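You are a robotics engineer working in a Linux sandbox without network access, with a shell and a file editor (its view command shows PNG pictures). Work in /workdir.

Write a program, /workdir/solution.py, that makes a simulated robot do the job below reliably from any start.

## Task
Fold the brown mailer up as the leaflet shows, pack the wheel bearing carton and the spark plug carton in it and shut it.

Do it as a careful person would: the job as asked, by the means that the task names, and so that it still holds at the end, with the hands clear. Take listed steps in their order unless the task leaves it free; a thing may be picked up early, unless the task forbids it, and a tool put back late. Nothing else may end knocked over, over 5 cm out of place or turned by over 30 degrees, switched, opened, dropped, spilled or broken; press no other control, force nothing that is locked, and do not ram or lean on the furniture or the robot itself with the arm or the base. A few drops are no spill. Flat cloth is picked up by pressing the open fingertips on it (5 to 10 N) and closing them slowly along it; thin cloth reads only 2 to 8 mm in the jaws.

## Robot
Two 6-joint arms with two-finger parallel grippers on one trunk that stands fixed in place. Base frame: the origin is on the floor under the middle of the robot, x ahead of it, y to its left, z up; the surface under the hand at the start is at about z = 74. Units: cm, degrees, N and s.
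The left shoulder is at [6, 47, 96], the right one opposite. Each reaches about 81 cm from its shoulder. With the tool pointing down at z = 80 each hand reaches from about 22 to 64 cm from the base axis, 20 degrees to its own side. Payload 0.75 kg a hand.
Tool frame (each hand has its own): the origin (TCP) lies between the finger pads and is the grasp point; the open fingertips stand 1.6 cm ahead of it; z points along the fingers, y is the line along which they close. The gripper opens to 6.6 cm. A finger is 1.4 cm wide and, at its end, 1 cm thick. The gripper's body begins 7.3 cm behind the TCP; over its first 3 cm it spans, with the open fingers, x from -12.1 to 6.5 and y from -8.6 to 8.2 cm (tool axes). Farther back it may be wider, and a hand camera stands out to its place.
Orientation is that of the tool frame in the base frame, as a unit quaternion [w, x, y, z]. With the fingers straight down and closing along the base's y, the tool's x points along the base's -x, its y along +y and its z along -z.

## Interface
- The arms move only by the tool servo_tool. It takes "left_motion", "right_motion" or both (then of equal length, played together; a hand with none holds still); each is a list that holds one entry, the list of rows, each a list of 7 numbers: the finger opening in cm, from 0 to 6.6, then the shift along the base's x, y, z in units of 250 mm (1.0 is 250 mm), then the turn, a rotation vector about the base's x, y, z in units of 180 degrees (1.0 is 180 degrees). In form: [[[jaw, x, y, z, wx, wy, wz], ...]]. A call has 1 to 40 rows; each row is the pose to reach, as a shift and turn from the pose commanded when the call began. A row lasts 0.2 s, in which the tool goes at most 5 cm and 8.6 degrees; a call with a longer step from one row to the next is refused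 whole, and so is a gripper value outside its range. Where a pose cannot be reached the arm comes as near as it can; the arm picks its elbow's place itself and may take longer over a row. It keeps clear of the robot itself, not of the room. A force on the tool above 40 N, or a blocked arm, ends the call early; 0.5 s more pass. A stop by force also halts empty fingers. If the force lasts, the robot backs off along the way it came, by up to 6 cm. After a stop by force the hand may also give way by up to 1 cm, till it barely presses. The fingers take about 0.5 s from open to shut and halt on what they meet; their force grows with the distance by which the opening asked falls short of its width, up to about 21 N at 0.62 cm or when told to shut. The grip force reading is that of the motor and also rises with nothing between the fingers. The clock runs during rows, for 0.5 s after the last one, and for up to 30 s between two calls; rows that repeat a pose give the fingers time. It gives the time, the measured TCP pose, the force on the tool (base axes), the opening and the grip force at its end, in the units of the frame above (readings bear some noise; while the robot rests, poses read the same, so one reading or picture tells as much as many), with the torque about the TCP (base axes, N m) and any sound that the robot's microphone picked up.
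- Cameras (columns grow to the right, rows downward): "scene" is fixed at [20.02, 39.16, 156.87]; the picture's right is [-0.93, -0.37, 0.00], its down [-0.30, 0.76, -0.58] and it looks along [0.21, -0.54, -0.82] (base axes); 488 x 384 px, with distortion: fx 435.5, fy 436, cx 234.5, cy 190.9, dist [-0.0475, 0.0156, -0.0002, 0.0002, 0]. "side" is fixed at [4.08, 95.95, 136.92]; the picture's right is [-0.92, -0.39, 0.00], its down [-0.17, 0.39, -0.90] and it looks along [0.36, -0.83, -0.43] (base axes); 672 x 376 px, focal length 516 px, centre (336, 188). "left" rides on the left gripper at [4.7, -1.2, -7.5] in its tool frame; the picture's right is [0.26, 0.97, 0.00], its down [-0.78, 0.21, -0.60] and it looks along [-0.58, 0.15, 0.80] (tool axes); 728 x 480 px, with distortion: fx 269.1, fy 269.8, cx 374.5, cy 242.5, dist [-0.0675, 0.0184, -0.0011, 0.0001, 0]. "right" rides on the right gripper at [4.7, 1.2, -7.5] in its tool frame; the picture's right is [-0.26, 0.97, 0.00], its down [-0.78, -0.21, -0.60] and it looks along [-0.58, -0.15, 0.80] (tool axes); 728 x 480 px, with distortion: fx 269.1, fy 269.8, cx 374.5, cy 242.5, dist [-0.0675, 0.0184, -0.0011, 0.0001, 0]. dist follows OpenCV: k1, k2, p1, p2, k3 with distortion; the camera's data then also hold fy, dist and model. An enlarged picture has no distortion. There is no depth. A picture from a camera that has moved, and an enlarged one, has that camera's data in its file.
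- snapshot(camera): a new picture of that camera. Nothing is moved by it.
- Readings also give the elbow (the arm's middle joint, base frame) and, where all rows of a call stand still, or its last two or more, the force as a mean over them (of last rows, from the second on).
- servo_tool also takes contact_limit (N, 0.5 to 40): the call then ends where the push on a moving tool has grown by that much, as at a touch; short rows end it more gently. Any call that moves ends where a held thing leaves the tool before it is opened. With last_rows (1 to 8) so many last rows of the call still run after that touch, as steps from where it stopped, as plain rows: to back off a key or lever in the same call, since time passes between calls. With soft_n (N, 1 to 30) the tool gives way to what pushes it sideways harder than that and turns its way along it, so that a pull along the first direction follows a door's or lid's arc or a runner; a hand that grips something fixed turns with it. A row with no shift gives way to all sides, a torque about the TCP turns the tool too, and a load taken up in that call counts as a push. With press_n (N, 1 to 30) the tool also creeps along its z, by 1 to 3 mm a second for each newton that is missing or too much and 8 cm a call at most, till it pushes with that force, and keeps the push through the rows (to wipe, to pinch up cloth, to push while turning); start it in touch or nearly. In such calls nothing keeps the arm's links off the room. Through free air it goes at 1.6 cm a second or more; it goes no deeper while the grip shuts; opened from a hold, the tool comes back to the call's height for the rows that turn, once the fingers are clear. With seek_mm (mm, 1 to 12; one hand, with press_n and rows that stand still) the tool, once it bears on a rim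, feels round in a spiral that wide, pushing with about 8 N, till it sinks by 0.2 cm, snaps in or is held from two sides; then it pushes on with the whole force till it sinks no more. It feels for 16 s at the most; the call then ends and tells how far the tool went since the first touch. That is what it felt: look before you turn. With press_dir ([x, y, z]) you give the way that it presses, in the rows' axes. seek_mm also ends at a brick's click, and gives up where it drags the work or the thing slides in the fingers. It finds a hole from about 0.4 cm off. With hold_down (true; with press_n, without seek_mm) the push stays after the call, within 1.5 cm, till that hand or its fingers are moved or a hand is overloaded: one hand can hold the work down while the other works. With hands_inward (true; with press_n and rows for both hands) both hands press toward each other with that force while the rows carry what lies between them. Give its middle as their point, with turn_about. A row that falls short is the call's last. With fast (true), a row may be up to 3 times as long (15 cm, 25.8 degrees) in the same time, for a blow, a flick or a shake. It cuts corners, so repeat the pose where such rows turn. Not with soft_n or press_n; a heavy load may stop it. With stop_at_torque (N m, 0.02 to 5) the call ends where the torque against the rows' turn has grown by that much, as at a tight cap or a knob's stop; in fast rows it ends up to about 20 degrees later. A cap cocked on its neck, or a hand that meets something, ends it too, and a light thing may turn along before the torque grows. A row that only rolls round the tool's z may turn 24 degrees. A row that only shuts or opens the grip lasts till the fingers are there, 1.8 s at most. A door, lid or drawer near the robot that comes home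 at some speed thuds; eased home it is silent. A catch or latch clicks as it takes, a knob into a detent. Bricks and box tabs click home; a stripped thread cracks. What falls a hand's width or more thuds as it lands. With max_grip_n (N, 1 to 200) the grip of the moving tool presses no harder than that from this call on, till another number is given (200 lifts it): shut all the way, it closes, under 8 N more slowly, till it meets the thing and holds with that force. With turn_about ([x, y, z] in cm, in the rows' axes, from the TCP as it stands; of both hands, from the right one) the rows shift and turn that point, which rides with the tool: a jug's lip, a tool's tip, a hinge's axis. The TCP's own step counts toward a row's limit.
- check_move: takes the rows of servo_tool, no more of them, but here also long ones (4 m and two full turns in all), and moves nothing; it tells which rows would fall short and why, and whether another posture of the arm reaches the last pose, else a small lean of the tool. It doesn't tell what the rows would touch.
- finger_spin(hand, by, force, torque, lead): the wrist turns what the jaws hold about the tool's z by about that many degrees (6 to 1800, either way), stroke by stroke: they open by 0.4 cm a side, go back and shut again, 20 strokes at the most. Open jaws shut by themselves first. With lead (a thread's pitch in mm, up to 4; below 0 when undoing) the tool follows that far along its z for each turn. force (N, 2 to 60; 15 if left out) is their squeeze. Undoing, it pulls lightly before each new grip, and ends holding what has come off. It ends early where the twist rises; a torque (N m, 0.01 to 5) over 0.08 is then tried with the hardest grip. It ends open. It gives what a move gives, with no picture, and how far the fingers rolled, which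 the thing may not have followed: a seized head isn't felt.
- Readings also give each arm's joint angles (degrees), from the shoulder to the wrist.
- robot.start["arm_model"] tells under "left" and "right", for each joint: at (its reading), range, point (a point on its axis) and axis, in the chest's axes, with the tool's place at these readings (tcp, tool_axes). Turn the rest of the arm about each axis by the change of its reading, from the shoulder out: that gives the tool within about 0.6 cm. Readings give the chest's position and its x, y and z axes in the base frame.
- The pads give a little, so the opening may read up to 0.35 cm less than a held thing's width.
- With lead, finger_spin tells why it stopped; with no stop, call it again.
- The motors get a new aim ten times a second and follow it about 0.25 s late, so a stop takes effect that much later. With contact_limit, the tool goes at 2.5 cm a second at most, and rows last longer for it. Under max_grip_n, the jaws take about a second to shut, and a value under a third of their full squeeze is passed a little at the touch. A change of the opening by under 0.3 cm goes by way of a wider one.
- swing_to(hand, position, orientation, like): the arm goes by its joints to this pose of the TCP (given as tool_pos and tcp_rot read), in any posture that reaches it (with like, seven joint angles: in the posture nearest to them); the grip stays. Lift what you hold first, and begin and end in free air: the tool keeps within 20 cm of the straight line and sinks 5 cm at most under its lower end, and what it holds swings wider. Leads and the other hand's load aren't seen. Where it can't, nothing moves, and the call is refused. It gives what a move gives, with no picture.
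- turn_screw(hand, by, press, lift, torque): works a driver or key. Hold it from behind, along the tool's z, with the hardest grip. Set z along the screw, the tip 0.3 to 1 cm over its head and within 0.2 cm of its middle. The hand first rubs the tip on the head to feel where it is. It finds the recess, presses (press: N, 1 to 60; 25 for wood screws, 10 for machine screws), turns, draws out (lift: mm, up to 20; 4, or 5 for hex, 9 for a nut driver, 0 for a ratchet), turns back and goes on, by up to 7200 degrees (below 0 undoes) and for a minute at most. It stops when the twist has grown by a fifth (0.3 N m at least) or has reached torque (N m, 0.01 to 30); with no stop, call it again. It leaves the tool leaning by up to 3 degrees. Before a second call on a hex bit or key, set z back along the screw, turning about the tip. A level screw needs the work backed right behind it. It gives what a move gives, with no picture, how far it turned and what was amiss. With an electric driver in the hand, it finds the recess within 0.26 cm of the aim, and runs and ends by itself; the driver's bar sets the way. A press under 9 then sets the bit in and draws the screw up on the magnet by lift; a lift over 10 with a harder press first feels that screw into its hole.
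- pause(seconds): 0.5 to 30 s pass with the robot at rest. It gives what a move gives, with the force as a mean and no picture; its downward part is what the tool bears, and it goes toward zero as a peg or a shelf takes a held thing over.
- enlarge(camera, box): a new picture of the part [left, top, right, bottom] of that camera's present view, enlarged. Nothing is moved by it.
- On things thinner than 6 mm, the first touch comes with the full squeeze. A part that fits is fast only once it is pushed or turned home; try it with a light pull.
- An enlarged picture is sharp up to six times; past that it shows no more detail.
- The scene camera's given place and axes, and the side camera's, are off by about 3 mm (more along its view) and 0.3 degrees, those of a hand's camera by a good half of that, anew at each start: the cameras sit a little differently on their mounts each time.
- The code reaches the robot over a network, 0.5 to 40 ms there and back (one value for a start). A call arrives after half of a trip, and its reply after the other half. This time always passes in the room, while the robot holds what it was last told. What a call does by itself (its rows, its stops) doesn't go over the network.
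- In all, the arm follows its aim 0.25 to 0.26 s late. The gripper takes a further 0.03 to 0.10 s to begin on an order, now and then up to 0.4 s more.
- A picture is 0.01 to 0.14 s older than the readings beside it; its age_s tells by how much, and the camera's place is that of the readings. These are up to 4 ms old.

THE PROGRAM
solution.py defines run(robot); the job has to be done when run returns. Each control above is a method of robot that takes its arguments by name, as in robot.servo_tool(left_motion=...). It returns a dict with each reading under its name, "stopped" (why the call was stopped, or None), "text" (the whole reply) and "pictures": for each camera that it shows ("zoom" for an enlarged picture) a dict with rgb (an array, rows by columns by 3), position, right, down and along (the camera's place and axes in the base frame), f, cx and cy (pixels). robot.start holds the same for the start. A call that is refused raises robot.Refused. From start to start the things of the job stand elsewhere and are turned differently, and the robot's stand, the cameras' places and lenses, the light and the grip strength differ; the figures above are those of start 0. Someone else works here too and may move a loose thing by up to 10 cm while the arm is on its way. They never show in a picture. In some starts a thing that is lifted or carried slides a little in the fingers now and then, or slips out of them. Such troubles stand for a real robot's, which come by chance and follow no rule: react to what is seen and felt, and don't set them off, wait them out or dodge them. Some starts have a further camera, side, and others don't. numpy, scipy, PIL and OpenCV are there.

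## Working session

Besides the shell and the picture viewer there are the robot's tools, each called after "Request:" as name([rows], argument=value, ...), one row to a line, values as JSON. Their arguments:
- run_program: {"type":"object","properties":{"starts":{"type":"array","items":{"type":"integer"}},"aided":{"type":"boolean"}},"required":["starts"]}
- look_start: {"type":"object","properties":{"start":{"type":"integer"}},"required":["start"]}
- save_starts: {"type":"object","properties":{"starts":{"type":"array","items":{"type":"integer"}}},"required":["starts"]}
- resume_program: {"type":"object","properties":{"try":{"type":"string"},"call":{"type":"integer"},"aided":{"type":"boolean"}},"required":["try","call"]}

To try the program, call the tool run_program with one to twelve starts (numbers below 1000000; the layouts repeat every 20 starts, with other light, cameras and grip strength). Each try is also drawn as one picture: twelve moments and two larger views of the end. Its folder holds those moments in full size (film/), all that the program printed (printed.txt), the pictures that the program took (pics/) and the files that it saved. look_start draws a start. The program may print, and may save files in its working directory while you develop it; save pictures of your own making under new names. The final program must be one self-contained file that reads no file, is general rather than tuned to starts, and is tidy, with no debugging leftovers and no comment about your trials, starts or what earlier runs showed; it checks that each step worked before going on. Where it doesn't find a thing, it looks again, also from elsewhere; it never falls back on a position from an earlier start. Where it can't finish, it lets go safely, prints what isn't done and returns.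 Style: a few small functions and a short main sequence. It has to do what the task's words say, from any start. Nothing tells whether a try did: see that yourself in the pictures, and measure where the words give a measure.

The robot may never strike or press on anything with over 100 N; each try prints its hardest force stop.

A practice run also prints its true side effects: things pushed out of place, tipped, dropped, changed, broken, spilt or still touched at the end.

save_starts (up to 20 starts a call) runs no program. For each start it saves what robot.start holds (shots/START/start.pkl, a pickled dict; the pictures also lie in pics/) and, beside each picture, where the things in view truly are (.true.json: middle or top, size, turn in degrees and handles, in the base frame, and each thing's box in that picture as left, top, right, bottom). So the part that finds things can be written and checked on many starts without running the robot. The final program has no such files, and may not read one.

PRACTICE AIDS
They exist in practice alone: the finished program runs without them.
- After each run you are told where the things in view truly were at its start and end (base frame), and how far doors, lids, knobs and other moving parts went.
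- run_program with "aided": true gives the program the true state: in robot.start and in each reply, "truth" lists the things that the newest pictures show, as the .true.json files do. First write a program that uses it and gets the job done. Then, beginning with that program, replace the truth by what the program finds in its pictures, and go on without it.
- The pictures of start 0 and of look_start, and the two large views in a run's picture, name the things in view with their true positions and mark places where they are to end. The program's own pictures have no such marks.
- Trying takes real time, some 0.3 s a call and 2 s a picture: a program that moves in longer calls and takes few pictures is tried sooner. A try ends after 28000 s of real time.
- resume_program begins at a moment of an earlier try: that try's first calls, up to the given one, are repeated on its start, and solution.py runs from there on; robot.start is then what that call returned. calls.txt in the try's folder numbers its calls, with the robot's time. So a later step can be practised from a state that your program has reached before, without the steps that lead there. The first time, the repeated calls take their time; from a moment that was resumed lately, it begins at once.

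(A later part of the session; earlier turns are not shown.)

```bash
cd /workdir && cat src/c_motion.py src/d_things.py
```

```text
# Moving

def subdivide(paths, step, turn):
    """Paths of (point, axes, jaw), cut alike into rows no longer than step and turn."""
    rows = [[] for _ in paths]
    for legs in zip(*(zip(path, path[1:]) for path in paths)):
        moves = [(b[0] - a[0], rotvec(b[1] @ a[1].T)) for a, b in legs]
        n = int(max(max(norm(shift) / step, norm(spin) / turn) for shift, spin in moves)) + 1
        for row, (a, b), (shift, spin) in zip(rows, legs, moves):
            row += [(a[0] + t * shift, rot(t * spin) @ a[1], b[2]) for t in np.arange(1, n + 1) / n]
    return rows


def bulge(R, direction=UP):
    """How far the shut fingertips stand out from their middle in a direction."""
    return .6 * abs(direction @ R[:, 0]) + .9 * abs(direction @ R[:, 1])


class Arm:
    """One arm. It makes up for its joints' errors, sag and friction, so that the fingertips go where they are told."""

    def __init__(self, cell, hand):
        self.cell, self.hand, self.slack, self.height = cell, hand, np.zeros(6), 0
        self.aside = A([30.5, 22 * SIDE[hand], TABLE + 15])
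        self.command, self.jaw = reading(cell.reply, hand), np.clip(cell.reply[hand + '_opening'], 0, 6.6)
        self.read(1)
        self.reset()

    def reset(self):
        self.goal, self.aim = self.pose(), self.joints

    def pose(self):
        p, R = forward(self.hand, self.joints + self.cell.cal[self.hand])
        return p + self.height * UP, R

    def friction(self, q):
        """Per joint, how far friction and weight keep it from its command."""
        out = norm((chain(self.hand, q)[2] - shoulder(self.hand))[:2])
        return A([.2, .34 + .019 * out, .42, .18, .3, .22]), A([0, .06 + .0305 * out, .27, 0, 0, 0])

    def command_for(self, q, slack):
        play, sag = self.friction(q)
        return forward(self.hand, q + play * slack - sag)

    def read(self, trust):
        """Take in the last reply; the motors' torques tell where the command lies."""
        reply, hand = self.cell.reply, self.hand
        self.joints, self.opening = inverse(hand, *reading(reply, hand)), reply[hand + '_opening']
        base, elbow, wrist, axes, _ = chain(hand, self.joints)
        levers = (wrist - A([base, base, elbow, wrist, wrist, wrist])) / 100
        torque = ((np.cross(levers, reply[hand + '_force']) + reply[hand + '_torque']) * axes).sum(1)
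        slack = self.slack.copy()
        slack[[1, 2, 4]] = (A([.8, .1, 0]) - torque[[1, 2, 4]]) / [2 * self.friction(self.joints)[0][1], 1.3, .29]
        (p, R), (p0, R0) = self.command_for(self.joints, slack), self.command
        self.command = p0 + trust * (p - p0), rot(trust * rotvec(R @ R0.T)) @ R0

    def complete(self, poses, length):
        """The path from the present goal on; what a pose leaves out stays as it is."""
        path = [(*self.goal, self.jaw)]
        for pose in poses:
            pose = pose if isinstance(pose, tuple) else (pose,)
            path.append(tuple(old if new is None else new for old, new in zip(path[-1], (*pose, None, None))))
        return path + path[-1:] * (length + 1 - len(path))

    def commands(self, plan, fine):
        """The commands that lead along a plan; a fine move first takes up the joints' friction."""
        commands = [(*self.command, self.jaw)]
        for p, R, jaw in plan:
            q = inverse(self.hand, p - self.height * UP, R) - self.cell.cal[self.hand]
            slack = np.clip(self.slack + (q - self.aim) / .05, -1, 1)
            if fine and len(commands) == 1:
                commands.append((*self.command_for(self.aim, .85 * slack + .15 * self.slack), jaw))
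            commands.append((*self.command_for(q, slack), jaw))
            self.slack, self.aim = slack, q
        return commands

    def row(self, p, R, jaw):
        p0, R0 = self.command
        shift = p - p0 - TIP * (R - R0)[:, 2]
        return [float(np.clip(jaw, 0, 6.6)), *(shift / 25).tolist(), *(rotvec(R @ R0.T) / 180).tolist()]

    def go(self, *poses, **options):
        self.cell.move({self: poses}, **options)

    def work(self, *poses, step=.5, **options):
        """Move slowly, in touch with something."""
        self.go(*poses, step=step, touching=True, **options)

    def grip(self, jaw):
        self.work((None, None, jaw), (None, None, jaw))

    def reach(self, *pose, step=1):
        """Go to a pose close by, and correct until the fingertips are there."""
        self.go(pose, step=step)
        for _ in range(3):
            if norm(self.goal[0] - self.pose()[0]) > .1:
                self.go(self.goal)

    def travel(self, p, R, jaw, over=0):
        """Go to a pose through free air, at least over cm above the table, turning the way the joints turn."""
        (start, R0), floor = self.goal, TABLE + over
        start, end = (np.r_[point[:2], max(point[2], floor)] for point in (start, p))
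        q0, q1 = inverse(self.hand, start, R0), inverse(self.hand, end, R)
        parts = np.linspace(0, 1, int(abs(q1 - q0).max() / 25) + 2)[1:]
        way = [(start + t * (end - start), forward(self.hand, q0 + t * (q1 - q0))[1], jaw) for t in parts]
        self.go(start, *way, (p, R), step=3.5, turn=8)

    def touch(self, p, depth):
        """From 3 cm above, press on a point of the table or the card."""
        for height in (1.6, .7):
            self.go(p + height * UP, step=.7)
        self.work(p - depth * UP, step=.4)

    def withdraw(self, length, jaw=3):
        """Open, and back off along the fingers."""
        p, R = self.goal
        self.go((p, R, jaw), (p, R, jaw), p - length * R[:, 2])

    def turn_aside(self, R, jaw):
        """Take on other axes at the waiting place, where the hand has room to turn."""
        if norm(self.goal[0] - self.aside) > .1:
            self.travel(self.aside, self.goal[1], self.jaw, 10)
        if norm(rotvec(R @ self.goal[1].T)) > 1:
            self.travel(self.aside, R, jaw)

    def watch(self):
        """Wait at the side, with the camera on the mailer."""
        self.turn_aside(natural(self.hand, self.aside, 18), 6.6)


class Cell:
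    """The robot's arms and cameras."""

    def __init__(self, robot):
        self.robot, self.reply, self.cal, self.clicks = robot, robot.start, new_calibration(), 0
        self.fixed = {name: picture for name, picture in robot.start['pictures'].items() if name not in SIDE}
        self.left, self.right = Arm(self, 'left'), Arm(self, 'right')
        self.arm = {-1: self.left, 1: self.right}

    def call(self, control, **arguments):
        try:
            self.reply = getattr(self.robot, control)(**arguments)
        except self.robot.Refused as refusal:
            raise Failed(f'{control} was refused: {refusal}')
        self.clicks += any(line.startswith('heard') and 'click' in line for line in self.reply['text'].splitlines())
        return self.reply

    def move(self, paths, step=2, turn=6.5, touching=False, **options):
        """Play the arms' paths together."""
        length = max(map(len, paths.values()))
        plans = subdivide([arm.complete(poses, length) for arm, poses in paths.items()], step, turn)
        commands = subdivide([arm.commands(plan, step < 1) for arm, plan in zip(paths, plans)], 4.7, 8.4)
        for i in range(0, len(commands[0]), 40):
            parts = {arm: rows[i:i + 40] for arm, rows in zip(paths, commands)}
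            motions = {arm.hand + '_motion': [[arm.row(*pose) for pose in part]] for arm, part in parts.items()}
            reply = self.call('servo_tool', **motions, **options)
            lost = bool(reply['stopped']) or 'short by' in reply['text']
            for (arm, part), plan in zip(parts.items(), plans):
                arm.command, arm.jaw, arm.goal = part[-1][:2], part[-1][2], plan[-1][:2]
                arm.slack = arm.slack * (not lost)
                arm.read(1 if lost else 0 if touching else .5)
                if reply['stopped']:
                    arm.reset()
                elif lost or not touching:
                    arm.aim = arm.joints
            if reply['stopped']:
                raise Failed(reply['stopped'])

    def wait(self, seconds):
        self.call('pause', seconds=seconds)

    def view(self, camera, point=None, radius=25):
        """A new picture; that of a fixed camera is enlarged round a point, if one is given."""
        if camera in SIDE or point is None:
            return View(camera, self.call('snapshot', camera=camera)['pictures'][camera], self.reply, self.cal)
        whole = View(camera, self.fixed[camera], self.reply, self.cal)
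        size = A(whole.rgb.shape[1::-1])
        half = size / 2 * min(1, 2 * radius / whole.pixel_size(point) / size[1])
        middle = np.clip(whole.project(point), half, size - half)
        box = np.r_[middle - half, middle + half].astype(int).tolist()
        return View(camera, self.call('enlarge', camera=camera, box=box)['pictures']['zoom'], self.reply, self.cal)

    def views(self, point=None, radius=25):
        return [self.view(camera, point, radius) for camera in (*self.fixed, *SIDE)]


# The things

HEADING = -90
CARTONS = {'wheel bearing carton': (4.3, 4.3, 1.6), 'spark plug carton': (8.8, 2.2, 2.0)}
Carton = namedtuple('Carton', 'middle yaw size')


class Mailer:
    """Where the mailer is and how far its creases are bent."""

    def __init__(self, cell):
        self.cell, self.state, self.holder = cell, {}, 0

    def __getitem__(self, key):
        return self.state[key]

    def way(self, *direction):
        return rz(self['yaw']) @ unit(direction)

    def at(self, u, v, z=0):
        return A([self['x'], self['y'], TABLE]) + rz(self['yaw']) @ [u, v, z]

    def panel(self, name, angles={}, **more):
        return place({**self.state, **angles, **more})[name]

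    def look(self, angles={}, **more):
        """Measure the state anew, given what is expected to have changed; returns how far the mailer had moved."""
        self.state.update(angles, **more)
        before = self.at(-9, 0), self.at(9, 0)
        self.measure()
        return max(norm(self.at(-9, 0) - before[0]), norm(self.at(9, 0) - before[1]))

    def measure(self):
        raise NotImplementedError

    def require(self, name, low, high=180):
        if not low <= self[name] <= high:
            raise Failed(f'the {name} crease stands at {self[name]:.0f} degrees')


def find_cartons(cell, box):
    raise NotImplementedError
```

```bash
cd /workdir && cat src/e_steps.py
```

```text
# Getting ready

def survey(cell, box):
    """Find the blank, and learn from pictures of it how far the arms and the cameras are off."""
    for arm in cell.arm.values():
        arm.travel(arm.aside, natural(arm.hand, arm.aside, 18), 6.6)
    views = cell.views()
    box.state, seen = find_blank(views)
    if seen < .25:
        raise Failed('the mailer was not found')
    middle = np.clip(box.at(0, 3.5), [35, -3, TABLE], [40, 3, TABLE])
    for s, arm in cell.arm.items():
        for x, y, z, lean, roll in ((-4, 8, 8, -8, -80), (6, 0, 9, 25, -60), (0, -5, 14, 35, 20), (7, 6, 15, 10, 80), (-5, 2, 8, 20, 100)):
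            p = middle + [x, -s * y, z]
            arm.travel(p, natural(arm.hand, p, lean) @ rz(s * roll), 6.6)
            views.append(cell.view(arm.hand))
        arm.travel(arm.aside, natural(arm.hand, arm.aside, 18), 6.6)
    box.state, agreement = calibrate(views + cell.views(box.at(0, 3.5)), box.state, cell.cal)
    report('survey', seen, agreement, box.state['x'], box.state['y'], box.state['yaw'], cell.cal)  #dev
    for arm in cell.arm.values():
        arm.reset()
    if agreement < .7:
        raise Failed('the pictures of the blank do not agree')


# The cartons

def gap(points, carton):
    """The least distance of points from a carton's footprint."""
    local = abs((points - carton.middle) @ rz(carton.yaw)) - A(carton.size) / 2
    return norm(np.maximum(local[..., :2], 0)).min()


def best_grasp(carton, others, target, choices):
    """Cost, grasp pose and the pose that sets the carton down at target; choices are tool axes for the latter."""
    length, width, _ = carton.size
    finger = A([(x, y * side, 0) for x in (-1, 1) for y in (width / 2, width / 2 + 2.2) for side in (-1, 1)])
    options = []
    turns, shifts = (range(0, 360, 90), [0]) if length == width else ((0, 180), (0, -length / 4, length / 4))
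    for axes, turn, shift, height in product(choices, turns, shifts, (.45, .9)):
        heading = np.degrees(np.arctan2(-axes[0, 1], axes[1, 1]))
        offset = A([shift, 0, height + .7 * bulge(axes)])
        grasp = carton.middle + rz(carton.yaw + turn) @ offset, rz(carton.yaw + turn - heading) @ axes
        rest = target + rz(heading) @ offset, axes
        room = min([gap(grasp[0] + finger @ rz(carton.yaw + turn).T, other) for other in others] + [.6])
        options.append((strain('right', *grasp) + strain('right', *rest) + 2 * (1 + axes[2, 2]) + abs(shift) / 4 + height - 20 * room, grasp, rest))
    return min(options, key=lambda option: option[0])


def pick(cell, box, name, target, choices):
    """Grip and lift a carton; returns its width and the pose that sets it down."""
    arm, planned = cell.right, None
    for _ in range(5):
        cartons = find_cartons(cell, box)
        if name not in cartons:
            raise Failed(f'the {name} was not found')
        carton = cartons.pop(name)
        _, (p, R), rest = best_grasp(carton, cartons.values(), target, choices)
        if planned is not None and norm(carton.middle - planned) < 1.5:
            break
        planned = carton.middle
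        arm.travel(p + 6 * UP, R, 6.6, 7)
    width = carton.size[1]
    arm.travel(p + 3 * UP, R, min(width + 2.2, 6.6))
    arm.reach(p)
    arm.grip(0)
    arm.go(p + 3 * UP, step=.7)
    report('gripped', name, arm.opening)  #dev
    check_grip(arm, width)
    return width, rest


def check_grip(arm, width):
    if abs(arm.opening - width) > .6:
        raise Failed('the carton is not in the fingers')


def set_aside(cell, box, name):
    """Put a carton where the mailer will not touch it."""
    arm, blank = cell.right, in_room(box.state, EDGE)
    others = [carton for key, carton in find_cartons(cell, box).items() if key != name]
    size = CARTONS[name]
    spots = [A([x, -27, TABLE + .1]) for x in ((28, 55, 47) if size[0] < 5 else (47, 55, 29))]

    def room(spot):
        rim = A([spot + [x * size[0] / 2, y * (size[1] / 2 + 2), 0] for x in (-1, -.5, 0, .5, 1) for y in (-1, 0, 1)])
        return min([gap(blank, Carton(spot, 0, size)), 1.5] + [gap(rim, other) for other in others])

    choices = [ry(lean) @ frame(-UP, [x, 0, 0]) for lean in range(-30, 31, 10) for x in (-1, 1)]
    width, (p, R) = pick(cell, box, name, max(spots, key=room), choices)
    arm.travel(p + 2.5 * UP, R, 0, 3.5)
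    check_grip(arm, width)
    arm.go(p, step=.7)
    arm.grip(min(width + 2, 6.6))
    arm.go(p + 7 * UP)


def pack(cell, box, name):
    """Set a carton into the mailer, with the hand leaning clear of the open lid."""
    arm, long = cell.right, CARTONS[name][0] > 5
    release(cell, box)
    u, v, turn, lean, camera = (-2.3, -.5, -15, 5, (1, 0, 0)) if long else (3.2, 1.9, 0, 24, (0, 1, 0))
    R = rz(turn) @ rot(box.way(1, 0, 0) * lean) @ frame(-UP, box.way(*camera))
    width, (p, R) = pick(cell, box, name, box.at(u, v, .3), [R])
    before = box.panel('base')
    arm.travel(box.at(22, -6, 8), R, 0, 4)
    box.look()
    shift = box.panel('base') @ np.linalg.inv(before)
    p, R = apply(shift, p), shift[:3, :3] @ R
    above = p + 6.8 * UP - box.way(0, 1, 0) * 2.2
    arm.go((above, R))
    check_grip(arm, width)
    arm.go(p, step=.7)
    peek('placed')  #dev
    arm.grip(width + .5)
    arm.go(p + 2.5 * UP, above, step=1)
    arm.watch()
    box.look()


# The flat blank

def hold(arm, box, u, v, depth, R, over=5):
    """Press the card on the table with the shut fingertips."""
    for _ in range(3):
        arm.travel(box.at(u, v, 3.5), R, 0, over)
        if box.look() < 1:
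            return arm.touch(box.at(u, v, THICK + bulge(R)), depth)
    raise Failed('the mailer keeps moving')


def drag_plan(box, turn):
    """For each hand, the fingertip's poses that drag the blank to the middle and turn it."""
    start, end = box.at(0, 3.5, THICK), A([40, 0, TABLE + THICK])
    panel, spots = map(A, zip(*[(i, [*(.55 * A(corner) + .45 * np.mean(outline, 0)), 0])
                                for i, (*_, outline) in enumerate(PANELS.values()) for corner in outline[::2] if ' top' not in [*PANELS][i]]))
    spots = [spot * [1, 1, 0] + start[2] * UP for spot in in_room(box.state, spots, panel) if spot[2] < TABLE + .3]
    tracks = [A([start + t * (end - start) + rz(turn * t) @ (spot - start) for t in np.linspace(0, 1, 7)]) for spot in spots]

    def way(hand, track):
        axes = [natural(hand, p, np.interp(norm((p - shoulder(hand))[:2]), (48, 62), (0, 16))) for p in track]
        poses = [(p + bulge(R) * UP, R, 0) for p, R in zip(track, axes)]
        return track, poses, max(strain(hand, p, R) for p, R, _ in poses) + max(abs(track[:, 1]).max() - 19, 26 - track[:, 0].min(), 0)

    def cost(pair):
        (left, _, a), (right, _, b) = pair
        return a + b + 3 * max(24 - (left - right)[:, 1].min(), 0) + .01 * norm(left[3] + right[3] - 2 * end)

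    return [poses for _, poses, _ in min(product(*([way(hand, track) for track in tracks] for hand in SIDE)), key=cost)]


def align(cell, box, tolerance=.8):
    """Drag the blank with two fingertips until it lies square before the robot, the lid away from it."""
    def raised(poses, height):
        return {arm: [(p + height * UP, R, 0) for p, R, _ in way[poses]] for arm, way in zip(cell.arm.values(), ways)}

    box.look()
    for _ in range(10):
        turn = wrap(HEADING - box['yaw'])
        if abs(turn) < 4 * tolerance and norm(box.at(0, 0)[:2] - [36.5, 0]) < tolerance:
            return
        turn /= abs(turn) // 45 + 1
        ways = drag_plan(box, turn)
        cell.move(raised(slice(1), 4 + 4 * (box['front'] > 20)), step=3.5)
        if box.look() > 1:
            continue
        cell.move(raised(slice(1), 1), step=.7)
        cell.move(raised(slice(1), -.65), step=.5, touching=True)
        for arm, way in zip(cell.arm.values(), ways):
            arm.height = np.clip(arm.height + way[0][0][2] - arm.pose()[0][2], -.5, .5)
        cell.move(raised(slice(None), -.65), step=.8, touching=True)
        cell.move(raised(slice(6, 7), 8))
        x, y, _ = A([40, 0, 0]) - 3.5 * rz(turn) @ box.way(0, 1, 0)
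        box.look(x=x, y=y, yaw=box['yaw'] + turn)
        report('heights', cell.left.height, cell.right.height)  #dev
    raise Failed('the blank does not follow the fingers')


def scoop(hinge, out, axes, angle, radius, tilt, jaw):
    """The pose whose outer finger lies against a flap that is raised by angle about hinge."""
    (c, s), turn = cs(angle), rot(np.cross(UP, out) * tilt)
    return hinge + radius * (c * out + s * UP) + (s * THICK * out - jaw * turn @ out) / 2, turn @ axes, jaw


def bend_handle(cell, box):
    """Bend the lid's right wing up a little: it is the only handle that the flat blank offers."""
    align(cell, box, 2)
    arm = cell.right
    hold(cell.left, box, -7, 15.5, 1.1, natural('left', box.at(-7, 15.5), 24))
    for squeeze in (1.1, 1.3, .9, 1.2):
        edge = partial(scoop, box.at(7.77, 15.8), box.way(1, 0, 0), frame(-UP, box.way(0, -1, 0)))
        p, R, _ = edge(0, 5.75, 3, 6.6)
        arm.travel(p + 3 * UP, R, 6.6, 5)
        arm.touch(p, .15)
        arm.work(*[edge(-2.2, 5.05 - squeeze, 3, 5)] * 2)
        peek('in', False)  #dev
        arm.work(*[edge(angle, 5.05 - squeeze, 3 + min(angle, 50) / 4, 5) for angle in (2, 5, 9, *range(15, 86, 10))])
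        p, R, _ = edge(51, 6.55, 12, 5)
        arm.go((p, R), (p + 5 * UP, R, 6.6))
        box.look({'right wing': 36})
        if box['right wing'] > 25:
            return
    box.require('right wing', 25)


def handle_pose(box, back, wing, jaw, tip=0):
    """The pose that pinches the right wing, at these angles and with the blank tipped about the front crease."""
    (c, s), crease, tipping = cs(np.interp(back + tip, (10, 100), (0, 26))), box.at(0, -4.6), rot(box.way(1, 0, 0) * tip)
    T = hom(crease - tipping @ crease, tipping) @ box.panel('right wing', {'right wing': wing}, back=back, lid=0)
    return apply(T, [10.2, 15.3, 0]), T[:3, :3] @ frame([-c, -s, 0], [0, 1, 0]), jaw


def take_handle(arm, box):
    p, R, _ = handle_pose(box, box['back'], max(box['right wing'], 45 - box['back']), 3)
    arm.travel(p - 5 * R[:, 2], R, 3, 10)
    arm.reach(p)
    arm.work((p, R, .2))


def loosen_front(cell, box):
    """Tip the blank about its front crease, so that the front wall stands off the table."""
    arm = cell.right
    if box['front'] > 6:
        return
    if box['right wing'] < 25:
        bend_handle(cell, box)
    hold(cell.left, box, 1, -6, .9, natural('left', box.at(1, -6), 15))
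    take_handle(arm, box)
    arm.work(*[handle_pose(box, 0, 45, .2, tip) for tip in (*range(5, 51, 5), 40, 30, 20)], step=2)
    arm.withdraw(5)
    cell.left.go(cell.left.goal[0] + 9 * UP, step=3)
    arm.watch()
    box.look(front=15)
    box.require('front', 6)


def raise_front(cell, box):
    """Scoop the front wall up, pinch it and bend it far enough to stay upright."""
    def axes(lean):
        return rot(-out * lean) @ frame(-UP, box.way(-1, 0, 0))

    def under(angle, radius, jaw):
        return scoop(hinge, out, axes(np.interp(angle, (10, 60), (0, 15))), angle, radius, np.interp(angle, (0, 50), (8, 18)), jaw)

    def pinch(angle, jaw=0):
        return *scoop(hinge, out, axes(np.interp(angle, (90, 140), (15, 28))), angle, 3.8, 90 - angle, 0)[:2], jaw

    loosen_front(cell, box)
    left, arm = cell.left, cell.right
    hold(left, box, -.5, 1, 1.1, frame(box.way(.85, 0, -1), box.way(-1, -.1, 0)), 8)
    hinge, out = box.at(4.2, -4.6, .08), box.way(0, -1, 0)
    if box['front'] < 45:
        p, R, _ = under(2.5, 6.75, 6)
        arm.travel(p + 3 * UP, R, 6, 8)
        arm.go(p, step=.7)
        arm.work(under(3.3, 5.25, 5))
        arm.work(*[under(angle, 4.65, np.interp(angle, (20, 40), (5, 3))) for angle in (10, 15, 20, 30, 40, 50, 60, 68)])
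    else:
        p, R, _ = pinch(box['front'])
        arm.travel(p - 4 * R[:, 2], R, 3, 9)
        arm.reach(p)
    arm.work(pinch(72, 1.5), pinch(72), pinch(72), step=.7)
    peek('pinched', False)  #dev
    left.go(left.goal[0] + box.way(-.5, 0, 1) * 3, box.at(-18, 0, 10))
    arm.work(*[pinch(angle) for angle in (80, 90, 100, 110, 120, 130, 141)], step=.8)
    peek('top')  #dev
    cell.wait(15)
    arm.work(*[pinch(angle) for angle in (130, 120, 105, 88)], step=1)
    arm.withdraw(5)
    for arm in cell.arm.values():
        arm.watch()
    box.look(front=85)
    box.require('front', 80, 96)


def against(T, u, v, R):
    """The pose with the shut fingertips on the outer face of a panel."""
    return apply(T, [u, v, 0]) - T[:3, 2] * (THICK / 2 + bulge(R, T[:3, 2])), R, 0


def raise_back(cell, box):
    """Swing the back wall up by the handle, then press it far enough to stay upright."""
    def swung(angle, jaw):
        return handle_pose(box, angle, np.interp(angle, (0, 30, 140), (45, 45, -12)), jaw)

    def pressed(angle):
        R = rot(box.way(-1, 0, 0) * 35) @ rot(box.way(0, -1, 0) * 35) @ frame(-UP, box.way(0, -1, 0))
        return against(box.panel('back', back=angle), -3, 9.6, R)

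    left, arm = cell.left, cell.right
    if box['back'] < 20 and box['right wing'] < 25:
        bend_handle(cell, box)
    hold(left, box, -1.5, -.5, .8, frame(box.way(.2, .3, -1), box.way(.4, 1, 0)), 10)
    take_handle(arm, box)
    arm.work(*[swung(angle, .2) for angle in np.r_[box['back'] + 5:100:5, 100]], swung(100, 0), step=2)
    left.go(left.goal[0] + box.way(-.2, -.2, 1) * 7, box.at(-22, -4, 14))
    left.watch()
    arm.work(*[swung(angle, 0) for angle in range(105, 141, 5)], step=2)
    box.look({'right wing': -11}, back=134, lid=7)
    box.require('back', 120)
    p, R, _ = pressed(box['back'])
    left.turn_aside(R, 0)
    left.go(box.at(-22, 9, 9), p + box.way(0, 1, .6) * 4, step=3)
    left.go(p, step=.7)
    arm.withdraw(6, 4)
    left.work(*[pressed(angle) for angle in (140, 147, 154)], step=.4)
    peek('pressed')  #dev
    cell.wait(15)
    left.work(*[pressed(angle) for angle in (145, 130, 115, 100, 85)], step=.6)
    left.go(box.at(-6, 8.5, 6.5), box.at(-22, 9, 10))
    for arm in cell.arm.values():
        arm.watch()
    box.look({'right wing': 0}, back=87, lid=0)
    box.require('back', 78, 98)


# The standing mailer

def release(cell, box):
    """Let go of the front wall."""
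    if box.holder:
        arm, box.holder = cell.arm[box.holder], 0
        arm.work(arm.goal[0] + .5 * UP)
        arm.withdraw(5)
        arm.watch()
        box.look()


def clamp(cell, box, s):
    """Hold the mailer by its front wall with the hand of side s, where the other hand can work on it."""
    def pose(front):
        R = rot(box.way(1, 0, 0) * tilt) @ frame(box.way(-.53 * s, 0, -.85), box.way(-s, 0, 0))
        return apply(box.panel('front', front=front), [5 * s, -8.7, 0]), R

    if box.holder == s:
        return
    release(cell, box)
    arm, tilt = cell.arm[s], 7 if min(box['left top'], box['right top']) > 70 else 3
    arm.turn_aside(pose(90)[1], 3)
    for _ in range(3):
        p, R = pose(box['front'])
        arm.travel(p - 4 * R[:, 2], R, 3, 10)
        if box.look() < 1:
            break
    arm.reach(*pose(box['front']))
    arm.work((None, None, 0), pose(90 - tilt), step=2)
    box.holder, home, turn = s, A([37.5, -1.5 - 2.5 * s, TABLE]), rz(HEADING - box['yaw'])
    p, R = arm.goal
    arm.work((home + turn @ (p - box.at(0, 0)), turn @ R), step=.7, turn=3)
    arm.work(arm.goal[0] - .7 * UP)
    if box.look(x=home[0], y=home[1], yaw=HEADING, front=90 - tilt) > 1.5:
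        raise Failed('the front wall is not in the fingers')


def fold_ears(cell, box, s):
    """Push the two ears of a side round with a fingertip, far enough to stay square."""
    def pose(f, angle):
        c, n = cs(np.interp(angle, (30, 110), (0, 22)))
        R, (c, n) = frame(box.way(-s * c, n, -np.interp(angle, (0, 70), (1, .76))), -UP), cs(angle)
        behind = box.way(s * n, f * c, 0)
        return box.at(s * (8.34 + 3 * c), f * (4.6 - 3 * n), 2.3) + behind * (bulge(R, behind) + .03), R, 0

    clamp(cell, box, -s)
    arm, ears = cell.arm[s], {-1: f'{HAND[s]} front ear', 1: f'{HAND[s]} back ear'}
    arm.turn_aside(pose(1, 0)[1], 0)
    for f, top in ((-1, 145), (1, 153)):
        if box[ears[f]] < 78:
            p, R, _ = pose(f, -25)
            arm.travel(p + box.way(s, 0, 1) * 6, R, 0, 8)
            arm.go(p, step=1.5)
            arm.work(*[pose(f, angle) for angle in (*range(-10, top, 20), top)], step=.6)
            cell.wait(15)
            arm.go(pose(f, 120), pose(f, 85), (box.at(s * 16, 0, 7), pose(f, 100)[1]))
    arm.watch()
    box.look(dict.fromkeys(ears.values(), 90))
    for ear in ears.values():
        box.require(ear, 78)


def raise_side(cell, box, s):
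    """Lift the mailer a little, slip a finger under a side wall and bend it up."""
    def under(angle, radius):
        return scoop(box.at(s * 8.58, -2), box.way(s, 0, 0), frame(-UP, box.way(0, -1, 0)), angle, radius, 30, 5)

    clamp(cell, box, -s)
    arm, holder = cell.arm[s], cell.arm[-s]
    low, (p, R, _) = holder.goal[0], under(3.3, 14)
    arm.turn_aside(R, 5)
    arm.travel(p + 3 * UP, R, 5, 9)
    cell.move({holder: [low + 2.7 * UP], arm: [p]}, step=.7, touching=True)
    arm.work(under(4, 11.1))
    cell.move({holder: [low], arm: [under(12, 10.6)]}, step=.5, touching=True)
    arm.work(*[under(*way) for way in ((25, 9.8), (35, 9.2), (50, 8.5), (65, 8), (85, 7.7))], step=.55)
    cell.wait(10)
    arm.go(*[under(*way) for way in ((70, 8), (45, 9), (30, 13.5), (40, 18))])
    arm.watch()
    box.look({f'{HAND[s]} outer': 46})
    box.require(f'{HAND[s]} outer', 30)


def astride(box, s, u, height, jaw, **angles):
    """The pose astride a side of the lid: its front finger at u and height before the lid's inner face."""
    T = box.panel('lid', angles)
    return apply(T, [s * u, 15.2, height - jaw / 2]), T[:3, :3] @ frame([-.906 * s, -.423, 0], [0, -1, 0]), jaw


def straighten(cell, box, s):
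    """Push the back wall upright: if it leans, its ears stand in the way of the side walls' tops."""
    arm, (p, R, _) = cell.arm[s], astride(box, s, 10.5, -3.5, 0)
    arm.turn_aside(R, 0)
    arm.travel(p + box.way(s, 0, 0) * 7, R, 0, 12)
    arm.go(p, step=1.5)
    arm.work(astride(box, s, 10.5, -.6, 0, back=92, lid=0))
    peek('pushed')  #dev
    cell.wait(3)
    arm.go((p, R), p + box.way(s, 0, 0) * 7, step=.7)


def side_pose(box, s, u, z, tilt, jaw):
    """The pose over a side wall with the inner finger's pad at u and z."""
    c, n = cs(tilt)
    R = rot(box.way(1, 0, 0) * 12) @ frame(box.way(-s * n, 0, -c), box.way(0, 1, 0))
    return box.at(s * u, -1.5, z) + box.way(s * c, 0, -n) * jaw / 2, R, jaw


def latch(cell, box, s):
    """Pinch the doubled side wall and draw it down until its tab clicks home."""
    arm, pose, clicks = cell.arm[s], partial(side_pose, box, s), cell.clicks
    for force, depth in ((12, .6), (20, .2)):
        arm.work(*[pose(8.33, 2.4, 0, 0)] * 3, max_grip_n=200)
        with suppress(Failed):
            arm.work(*[pose(8.33, 2.4, 0, 0)] * 2, pose(8.33, depth, 0, 0), step=.3, max_grip_n=force)
        peek(f'down {force}')  #dev
        if cell.clicks > clicks:
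            break
        arm.work(pose(7.2, 1, 0, 1.5), pose(7.2, 2.4, 0, 1.5))
    arm.go(pose(7, 2, 0, 3), pose(7, 8.5, 0, 3), max_grip_n=200)
    return cell.clicks > clicks


def press_top(cell, box, s):
    arm, clicks = cell.arm[s], cell.clicks
    for v in (.5, -2):
        p, R = box.at(s * 8.33, v, 6.1), rot(box.way(1, 0, 0) * 22) @ frame(-UP, box.way(0, 1, 0))
        arm.go((p + 2.5 * UP, R, 0), (p + 2.5 * UP, R, 0), p + .7 * UP)
        arm.work(p - 1.3 * UP, step=.3)
        peek('top pressed')  #dev
        arm.go(p + 2.5 * UP)
        if cell.clicks > clicks:
            return True


def roll_side(cell, box, s):
    """Fold a side wall's top and inner wall over the ears, and latch them."""
    clamp(cell, box, -s)
    arm, pose, (outer, top, inner) = cell.arm[s], partial(side_pose, box, s), (f'{HAND[s]} {name}' for name in ('outer', 'top', 'inner'))
    straighten(cell, box, s)
    if box[top] + box[inner] < 60:
        way = [(19, 6, 15, 0), (15, 6, 17, 0), (11.5, 7.7, 20, 0), (8.5, 8.5, 22, 0), (7, 8.7, 24, 1.5), (6.3, 8.4, 25, 3), (5.4, 7.6, 26, 4.5)]
    else:
        way = [(11, 8.3, 30, 6.6), (8, 8, 30, 6.6), (6, 7.6, 30, 6.6), (4.4, 7.3, 28, 5.2)]
    way += [(4.8, 6.8, 26, 4.5), (4.4, 5.4, 15, 4.5), (4.25, 4, 0, 4.5), (4.75, 3.4, 0, 4), (5.25, 3, 0, 3.5),
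            (5.75, 2.6, 0, 3), (6.25, 2.4, 0, 2.5), (7.2, 2.4, 0, 1.5)]
    p, R, jaw = pose(*way[0])
    arm.turn_aside(R, jaw)
    arm.travel(p + box.way(s, 0, 1) * 4, R, jaw, 12)
    peek('before')  #dev
    arm.go(p, step=1.5)
    arm.work(*[pose(*point) for point in way[1:]], step=.55)
    latched = latch(cell, box, s) or press_top(cell, box, s)
    arm.go(box.at(s * 18, -5, 12))
    arm.watch()
    box.look({outer: 90, top: 90, inner: 90})
    report('latched', latched)  #dev
    box.require(outer, 80)


def fold_tuck(cell, box, s):
    """Pinch the tuck flap and bend it toward the mailer."""
    def pose(angle, jaw=0):
        T = box.panel('tuck', tuck=angle)
        return apply(T, [s * 4.6, 22, 0]), T[:3, :3] @ frame([-.927 * s, -.375, 0], [0, 1, 0]), jaw

    clamp(cell, box, -s)
    arm, (p, R, _) = cell.arm[s], pose(box['tuck'])
    arm.turn_aside(R, 4)
    arm.travel(p - 6 * R[:, 2] + box.way(s, 0, 0) * 6, R, 4, 16)
    arm.go(p - 6 * R[:, 2])
    arm.reach(p)
    arm.grip(0)
    arm.work(*[pose(angle) for angle in (*np.r_[box['tuck'] + 10:100:10], 100, 85, 70, 55)], step=.7)
    arm.withdraw(7)
    arm.watch()
    box.look(tuck=50)
    box.require('tuck', 35)


def fold_wing(cell, box, s):
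    """Push a wing round and squeeze it against the lid, far enough to stay square."""
    clamp(cell, box, -s)
    arm, pose, wing = cell.arm[s], partial(astride, box, s), f'{HAND[s]} wing'
    upright = partial(pose, back=88, lid=2)
    p, R, _ = pose(12, -3.5, 1)
    arm.turn_aside(R, 1)
    arm.travel(p + box.way(s, 0, 0) * 6, R, 1, 12)
    arm.go(p, step=1.5)
    way = [(11.6, -.5, 2), (11, 1.2, 4), (9.8, 2.4, 5.5), (8.3, 3, 6), (6.5, 3.1, 5), (5, 3, 3.8), (2.6, 2.9, 3.2), (2.2, 2.3, 2.4), (2.2, 2.3, 2.4)]
    arm.work(*[upright(*point) for point in way], step=.6)
    peek('squeezed')  #dev
    cell.wait(15)
    arm.go(*[upright(2.6, height, height + .4) for height in (3, 3.8, 4.6, 5.4, 6.2)], upright(16, 6.2, 6.6), step=1)
    arm.watch()
    box.look({wing: 90})
    box.require(wing, 82)


def shut(cell, box):
    """Lower the lid with one fingertip while another steers the tuck flap in behind the front wall."""
    def on_tuck(lid, tuck, radius=2.5, back=90):
        lean = np.interp(back + lid + tuck, (150, 260), (0, 30))
        R = rot(box.way(1, 0, 0) * lean) @ rot(box.way(0, -1, 0) * 22) @ frame(-UP, box.way(0, -1, 0))
        return against(box.panel('tuck', back=back, lid=lid, tuck=tuck), 0, 19.45 + radius, R)

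    def on_lid(lid):
        return against(box.panel('lid', back=90, lid=lid), 1.5, 13.5, rot(box.way(0, 1, 0) * 36) @ frame(-UP, box.way(-1, 0, 0)))

    release(cell, box)
    left, right, off = cell.left, cell.right, box.way(0, 1, 1)
    p, R, _ = on_tuck(box['lid'], box['tuck'], back=box['back'])
    left.turn_aside(R, 0)
    left.travel(p + 2 * off + UP, R, 0, 22)
    left.go(p + 1.5 * off, p, step=.7)
    left.work(*[on_tuck(*way) for way in ((0, 60), (2, 75), (8, 88), (15, 90), (22, 92), (30, 93), (38, 95))])
    box.look(back=90, lid=38, tuck=95)
    box.require('lid', 28)
    p, R, _ = on_lid(38)
    right.turn_aside(R, 0)
    right.travel(p + box.way(1, 1, 1) * 4, R, 0, 15)
    right.go(p + 1.2 * off, on_lid(39), step=.6)
    for ways in (((42, 103), (45, 112)), ((50, 116), (55, 118), (60, 117), (65, 115)), ((70, 110, 1.9), (75, 105, 1.3))):
        cell.move({left: [on_tuck(*way) for way in ways], right: [on_lid(way[0]) for way in ways]}, step=.4, touching=True)
        peek(str(ways[-1]))  #dev
    p = left.goal[0]
    left.go(p + box.way(0, -1, .3) * 2, p + box.way(0, -1, 2) * 5, step=.7)
    right.work(*[on_lid(lid) for lid in (80, 85, 90, 96)], step=.3)
    peek('down')  #dev
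    p = against(box.panel('lid', back=90, lid=90), -2, 17.8, left.goal[1])[0]
    left.work(p + 3 * UP, p - .7 * UP)
    peek('pressed')  #dev
    cell.wait(15)
    for arm in (right, left):
        arm.go(arm.goal[0] + 5 * UP, step=.7)
        arm.watch()
    cell.wait(5)
    box.look(back=90, lid=90, tuck=90)
    box.require('lid', 80)
```

```bash
cd /workdir && cat src/b_vision.py src/f_main.py
```

```text
# Seeing

def reading(reply, hand):
    w, x, y, z = reply[hand + '_tcp_rot']
    R = Rotation.from_quat([x, y, z, w]).as_matrix()
    return A(reply[hand + '_tool_pos']) + TIP * R[:, 2], R


def sample(image, xy):
    """Interpolated values at pixel positions, NaN outside the picture."""
    flat = np.nan_to_num(xy).reshape(len(xy), -1, 2).astype('f')
    values = cv2.remap(image, flat[..., 0], flat[..., 1], cv2.INTER_LINEAR, borderValue=(np.nan,) * 3)
    return values.reshape(xy.shape[:-1] + image.shape[2:])


def cardness(rgb):
    return (rgb[..., 0] - .6 * rgb[..., 1] - .4 * rgb[..., 2]) / (rgb.sum(-1) + 25)


def new_calibration():
    """Per camera its mounting error and the cardness of table and card; per arm its joints' errors."""
    keys = [*SIDE, *(camera + ' mount' for camera in ('scene', 'side', *SIDE))]
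    return {key: np.zeros(6) for key in keys}


class View:
    """One picture with the robot's posture at that moment."""

    def __init__(self, camera, picture, reply, cal):
        self.camera, self.picture = camera, picture
        self.joints = {hand: inverse(hand, *reading(reply, hand)) for hand in SIDE}
        self.jaws = {hand: reply[hand + '_opening'] for hand in SIDE}
        self.mount = hom(picture['position'], np.c_[picture['right'], picture['down'], picture['along']])
        if camera in SIDE:
            self.mount = np.linalg.inv(hom(*reading(reply, camera))) @ self.mount
        self.rgb = cv2.GaussianBlur(picture['rgb'].astype('f'), (0, 0), .7)
        self.update(cal)

    def pose(self, cal):
        error = cal[self.camera + ' mount']
        T = self.mount @ hom(error[:3], rot(error[3:]))
        return hom(*forward(self.camera, self.joints[self.camera] + cal[self.camera])) @ T if self.camera in SIDE else T

    def update(self, cal):
        """Work out the camera's place, the robot's pixels and how much each pixel looks like card (0 to 1)."""
        self.T, colour = self.pose(cal), cardness(self.rgb)
        self.robot = self.robot_mask(cal)
        table = np.median(colour)
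        table, card = cal.get(self.camera + ' colours', (table, table + .12))
        self.card = np.clip((colour - table) / (card - table), 0, 1).astype('f')

    def project(self, points, T=None):
        T, c = self.T if T is None else T, self.picture
        d = (points - T[:3, 3]) @ T[:3, :3]
        x, y = (d[..., i] / np.maximum(d[..., 2], .5) for i in (0, 1))
        k1, k2, p1, p2, _ = c.get('dist', np.zeros(5))
        r = np.minimum(x * x + y * y, 4)
        g = 1 + k1 * r + k2 * r * r
        x, y = x * g + 2 * p1 * x * y + p2 * (r + 2 * x * x), y * g + p1 * (r + 2 * y * y) + 2 * p2 * x * y
        return np.clip(np.stack([x * c['f'] + c['cx'], y * c.get('fy', c['f']) + c['cy']], -1), -1e4, 1e4)

    def rays(self, pixels):
        c = self.picture
        K = A([[c['f'], 0, c['cx']], [0, c.get('fy', c['f']), c['cy']], [0, 0, 1]], float)
        xy = cv2.undistortPoints(A(pixels, float).reshape(-1, 1, 2), K, A(c.get('dist', np.zeros(5)), float))[:, 0]
        return np.c_[xy, np.ones(len(xy))] @ self.T[:3, :3].T

    def robot_mask(self, cal):
        height, width = self.rgb.shape[:2]
        grid = np.stack(np.meshgrid(np.arange(3, width, 6), np.arange(3, height, 6)), -1)
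        rays, solids = self.rays(grid), [(np.eye(4), A([((-20, 19), (-60, 60), (80, 84))]))]
        for hand, q in self.joints.items():
            base, elbow, wrist, axes, _ = chain(hand, q + cal[hand])
            own = int(hand == self.camera)
            boxes = hand_boxes(self.jaws[hand])[own:] + A([-1, 1]) * (.15 if own else .7)
            solids.append((hom(*forward(hand, q + cal[hand])), boxes))
            for a, b in ((base - 13 * UP, base), (base, elbow), (elbow, wrist)):
                solids.append((hom(a, frame(b - a, axes[1])), A([((-5, 5), (-6, 6), (-4, norm(b - a) + 4))])))
        hit = np.zeros(len(rays), bool)
        for T, boxes in solids:
            origin, slopes = (self.T[:3, 3] - T[:3, 3]) @ T[:3, :3], 1 / (rays @ T[:3, :3] + 1e-9)
            for box in boxes:
                a, b = (box[:, 0] - origin) * slopes, (box[:, 1] - origin) * slopes
                hit |= np.maximum(np.minimum(a, b).max(1), 0) < np.maximum(a, b).min(1)
        mask = cv2.dilate(hit.reshape(grid.shape[:2]).astype('f'), np.ones((2, 2)))
        return cv2.resize(mask, (width, height))

    def render(self, room, T=None, scale=1):
        """The mailer's silhouette, given its edge points."""
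        T = self.T if T is None else T
        mask = np.zeros((A(self.rgb.shape[:2]) * scale).astype(int), np.uint8)
        pixels = np.round(((self.project(room, T) + .5) * scale - .5) * 8).astype(np.int32)
        ahead = (room - T[:3, 3]) @ T[:3, 2] > 1
        for i in range(len(PANELS)):
            outline = pixels[ahead & (EDGE_PANEL == i)]
            if len(outline) > 2:
                cv2.fillPoly(mask, [outline], 1, shift=3)
        return mask

    def contour(self, state, T):
        """The edge points that lie on the silhouette: panel, blank point, pixel and outward normal."""
        inner = EDGE + ALONG * .1
        room = in_room(state, inner)
        middle, ahead, beside, above = (self.project(in_room(state, inner + d), T) for d in
                                        (0, ALONG * .05, np.cross(ALONG, UP) * .05, UP * .05))
        normal = (ahead - middle)[:, ::-1] * [1, -1]
        normal *= (np.sign(((beside - middle) * normal).sum(1)) / (norm(normal) + 1e-9))[:, None]
        points = inner + np.sign(((above - middle) * normal).sum(1))[:, None] * UP * THICK / 2
        pixels = self.project(in_room(state, points), T)
        outside = pixels[:, None] + normal[:, None] * A([2, 4, 6])[:, None]
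        covered = sample(self.render(in_room(state, EDGE), T, 2).astype('f'), outside * 2 + .5).max(1) + sample(self.robot, outside).max(1)
        keep = (covered == 0) & ((room - T[:3, 3]) @ T[:3, 2] > 3)
        return EDGE_PANEL[keep], points[keep], pixels[keep], normal[keep]

    def match(self, state, T, reach):
        """The contour's points, each moved to the strongest card edge within reach (pixels)."""
        panel, points, pixels, normal = self.contour(state, T)
        if not len(panel):
            return panel, points, pixels, normal
        steps, k = np.arange(-reach - 3, reach + 4), np.arange(len(panel))
        line = pixels[:, None] + normal[:, None] * steps[:, None]
        card = sample(self.card, line)
        drop = (card[:, 1:-5] + card[:, 2:-4] - card[:, 4:-2] - card[:, 5:-1]) / 2
        drop = np.nan_to_num(drop * (sample(self.robot, line)[:, 6:] == 0))
        best = np.argmax(drop * (1 - .4 * (steps[3:-3] / reach) ** 2), 1)
        i = np.clip(best, 1, 2 * reach - 1)
        bend = np.minimum(drop[k, i - 1] - 2 * drop[k, i] + drop[k, i + 1], -1e-6)
        shift = i - reach + np.clip((drop[k, i - 1] - drop[k, i + 1]) / 2 / bend, -1, 1)
        keep = (drop[k, best] > .25) & (best == i)
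        return panel[keep], points[keep], (pixels + normal * shift[:, None])[keep], normal[keep]

    def pixel_size(self, point):
        return norm(point - self.T[:3, 3]) / self.picture['f']


def fit(views, known, spread, reaches):
    """Adjust the entries of known (mailer state and calibration) that spread names, so that the silhouettes fit.

    Returns the adjusted entries and the share of the expected contour that was found."""
    sigma = np.concatenate([np.atleast_1d(s) for s in spread.values()])
    cuts = np.cumsum([np.size(s) for s in spread.values()])[:-1]

    def varied(x):
        parts = np.split(x * sigma, cuts)
        return {**known, **{key: known[key] + d.reshape(np.shape(known[key])) for key, d in zip(spread, parts)}}

    def misses(x, found):
        now = varied(x)
        panel, points, pixels, normal = map(np.concatenate, zip(*found))
        rooms = np.split(in_room(now, points, panel), np.cumsum([len(f[0]) for f in found])[:-1])
        return ((np.concatenate([v.project(r, v.pose(now)) for v, r in zip(views, rooms)]) - pixels) * normal).sum(1)

    x = np.zeros(len(sigma))
    for reach in reaches:
        now = varied(x)
        found = [v.match(now, v.pose(now), reach) for v in views]
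        miss = misses(x, found)
        slope = np.stack([(misses(x + d * 1e-3, found) - miss) * 1e3 for d in np.eye(len(x))], 1)
        step = 0 * x
        for widen in np.linspace(3, 1, 10):
            scale = max(reach / 6, 1) * widen
            weight = .1 / (scale ** 2 + (miss + slope @ step) ** 2)
            step = -np.linalg.solve(slope.T * weight @ slope + np.eye(len(x)), slope.T @ (weight * miss) + x)
        x = x + step
    now = varied(x)
    expected = sum(len(v.contour(now, v.pose(now))[0]) for v in views)
    return now, (abs(misses(x, found)) < 2).sum() / (expected + 20)


def find_blank(views):
    """Search the table for the flat blank; returns its state and the share of it that was seen."""
    xs, ys = np.arange(0, 85, .5), np.arange(-50, 50, .5)
    ground = np.stack([*np.meshgrid(xs, ys), np.full((len(ys), len(xs)), TABLE)], -1)
    votes = 0
    for view in views:
        evidence = np.maximum(2 * view.card - 1, view.robot - 1)
        votes = votes + np.nan_to_num(sample(evidence, view.project(ground))) * ((ground - view.T[:3, 3]) @ view.T[:3, 2] > 1)
    votes, best = np.clip(votes, -1, 1).astype('f'), (-1e9,)
    for yaw in range(-180, 180, 3):
        corners, shape = in_room({'x': 27, 'y': 27, 'yaw': yaw}, EDGE)[:, :2] * 2, np.zeros((109, 109), 'f')
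        for i in range(len(PANELS)):
            cv2.fillPoly(shape, [np.round(corners[EDGE_PANEL == i]).astype(np.int32)], 1)
        score = cv2.filter2D(votes, -1, shape, borderType=cv2.BORDER_CONSTANT) / shape.sum()
        row, column = np.unravel_index(score.argmax(), score.shape)
        best = max(best, (score.max(), xs[column], ys[row], yaw))
    return dict(dict.fromkeys(CREASES, 0.0), x=best[1], y=best[2], yaw=float(best[3])), best[0]


def learn_colours(views, state, cal):
    """Note for each camera how table and card look in it."""
    room = in_room(state, EDGE)
    for camera in {view.camera for view in views}:
        table, card = [], []
        for view in (v for v in views if v.camera == camera):
            mask, colour, free = view.render(room), cardness(view.rgb), view.robot == 0
            table.append(colour[free & (cv2.dilate(mask, np.ones((25, 25))) > cv2.dilate(mask, np.ones((7, 7))))])
            card.append(colour[free & (cv2.erode(mask, np.ones((5, 5))) > 0)])
        table, card = np.concatenate(table), np.concatenate(card)
        if min(len(table), len(card)) > 200 and np.median(card) > np.median(table) + .05:
            cal[camera + ' colours'] = (np.median(table), np.median(card))
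    for view in views:
        view.update(cal)


def calibrate(views, state, cal):
    """Fit the joints' and cameras' errors to pictures of the flat blank; returns the state and how well all agree."""
    spread = {'x': 2, 'y': 2, 'yaw': 4}
    for camera in sorted({view.camera for view in views}):
        spread[camera + ' mount'] = np.full(6, .15 if camera in SIDE else .3)
        if camera in SIDE:
            spread[camera] = A([.6, .5, .5, 1.8, 1.8, 2.5])
    for reaches in ((40, 30, 20, 12), (12, 6, 4, 3)):
        zero = new_calibration()
        known, agreement = fit(views, {**cal, **state}, spread, reaches)
        state = {key: known[key] for key in state}
        cal.update({key: known[key] for key in zero})
        for view in views:
            view.update(cal)
        learn_colours(views, state, cal)
    return state, agreement


# The job

def let_go(cell, box):
    """Free both hands, bring them to the side and look at what there is."""
    box.holder = 0
    for arm in cell.arm.values():
        with suppress(Failed):
            if norm(arm.goal[0] - arm.aside) > .1:
                arm.withdraw(6, min(arm.opening + 2.5, 6.6))
                arm.go(np.r_[arm.goal[0][:2], max(arm.goal[0][2], TABLE + 10 + 13 * (box.state.get('back', 0) > 30))], max_grip_n=200)
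            arm.watch()
    if box.state:
        box.look()


STEPS = [(survey,), *((set_aside, name) for name in CARTONS), (align,),
         (raise_front,), (raise_back,), (fold_ears, 1), (fold_ears, -1),
         (raise_side, -1), (roll_side, -1), (raise_side, 1), (roll_side, 1),
         *((pack, name) for name in CARTONS),
         (fold_tuck, -1), (fold_wing, -1), (fold_wing, 1), (shut,)]


def run(robot):
    cell = Cell(robot)
    box = Mailer(cell)
    for number, (step, *arguments) in enumerate(STEPS):
        for _ in range(3):
            try:
                step(cell, box, *arguments)
                break
            except Failed as trouble:
                print(f'{step.__name__} {arguments}: {trouble}')
                let_go(cell, box)
        else:
            print('Not done:', ', '.join(f'{step.__name__} {arguments}' for step, *arguments in STEPS[number:]))
            return
    print('The mailer is packed and shut.')
```

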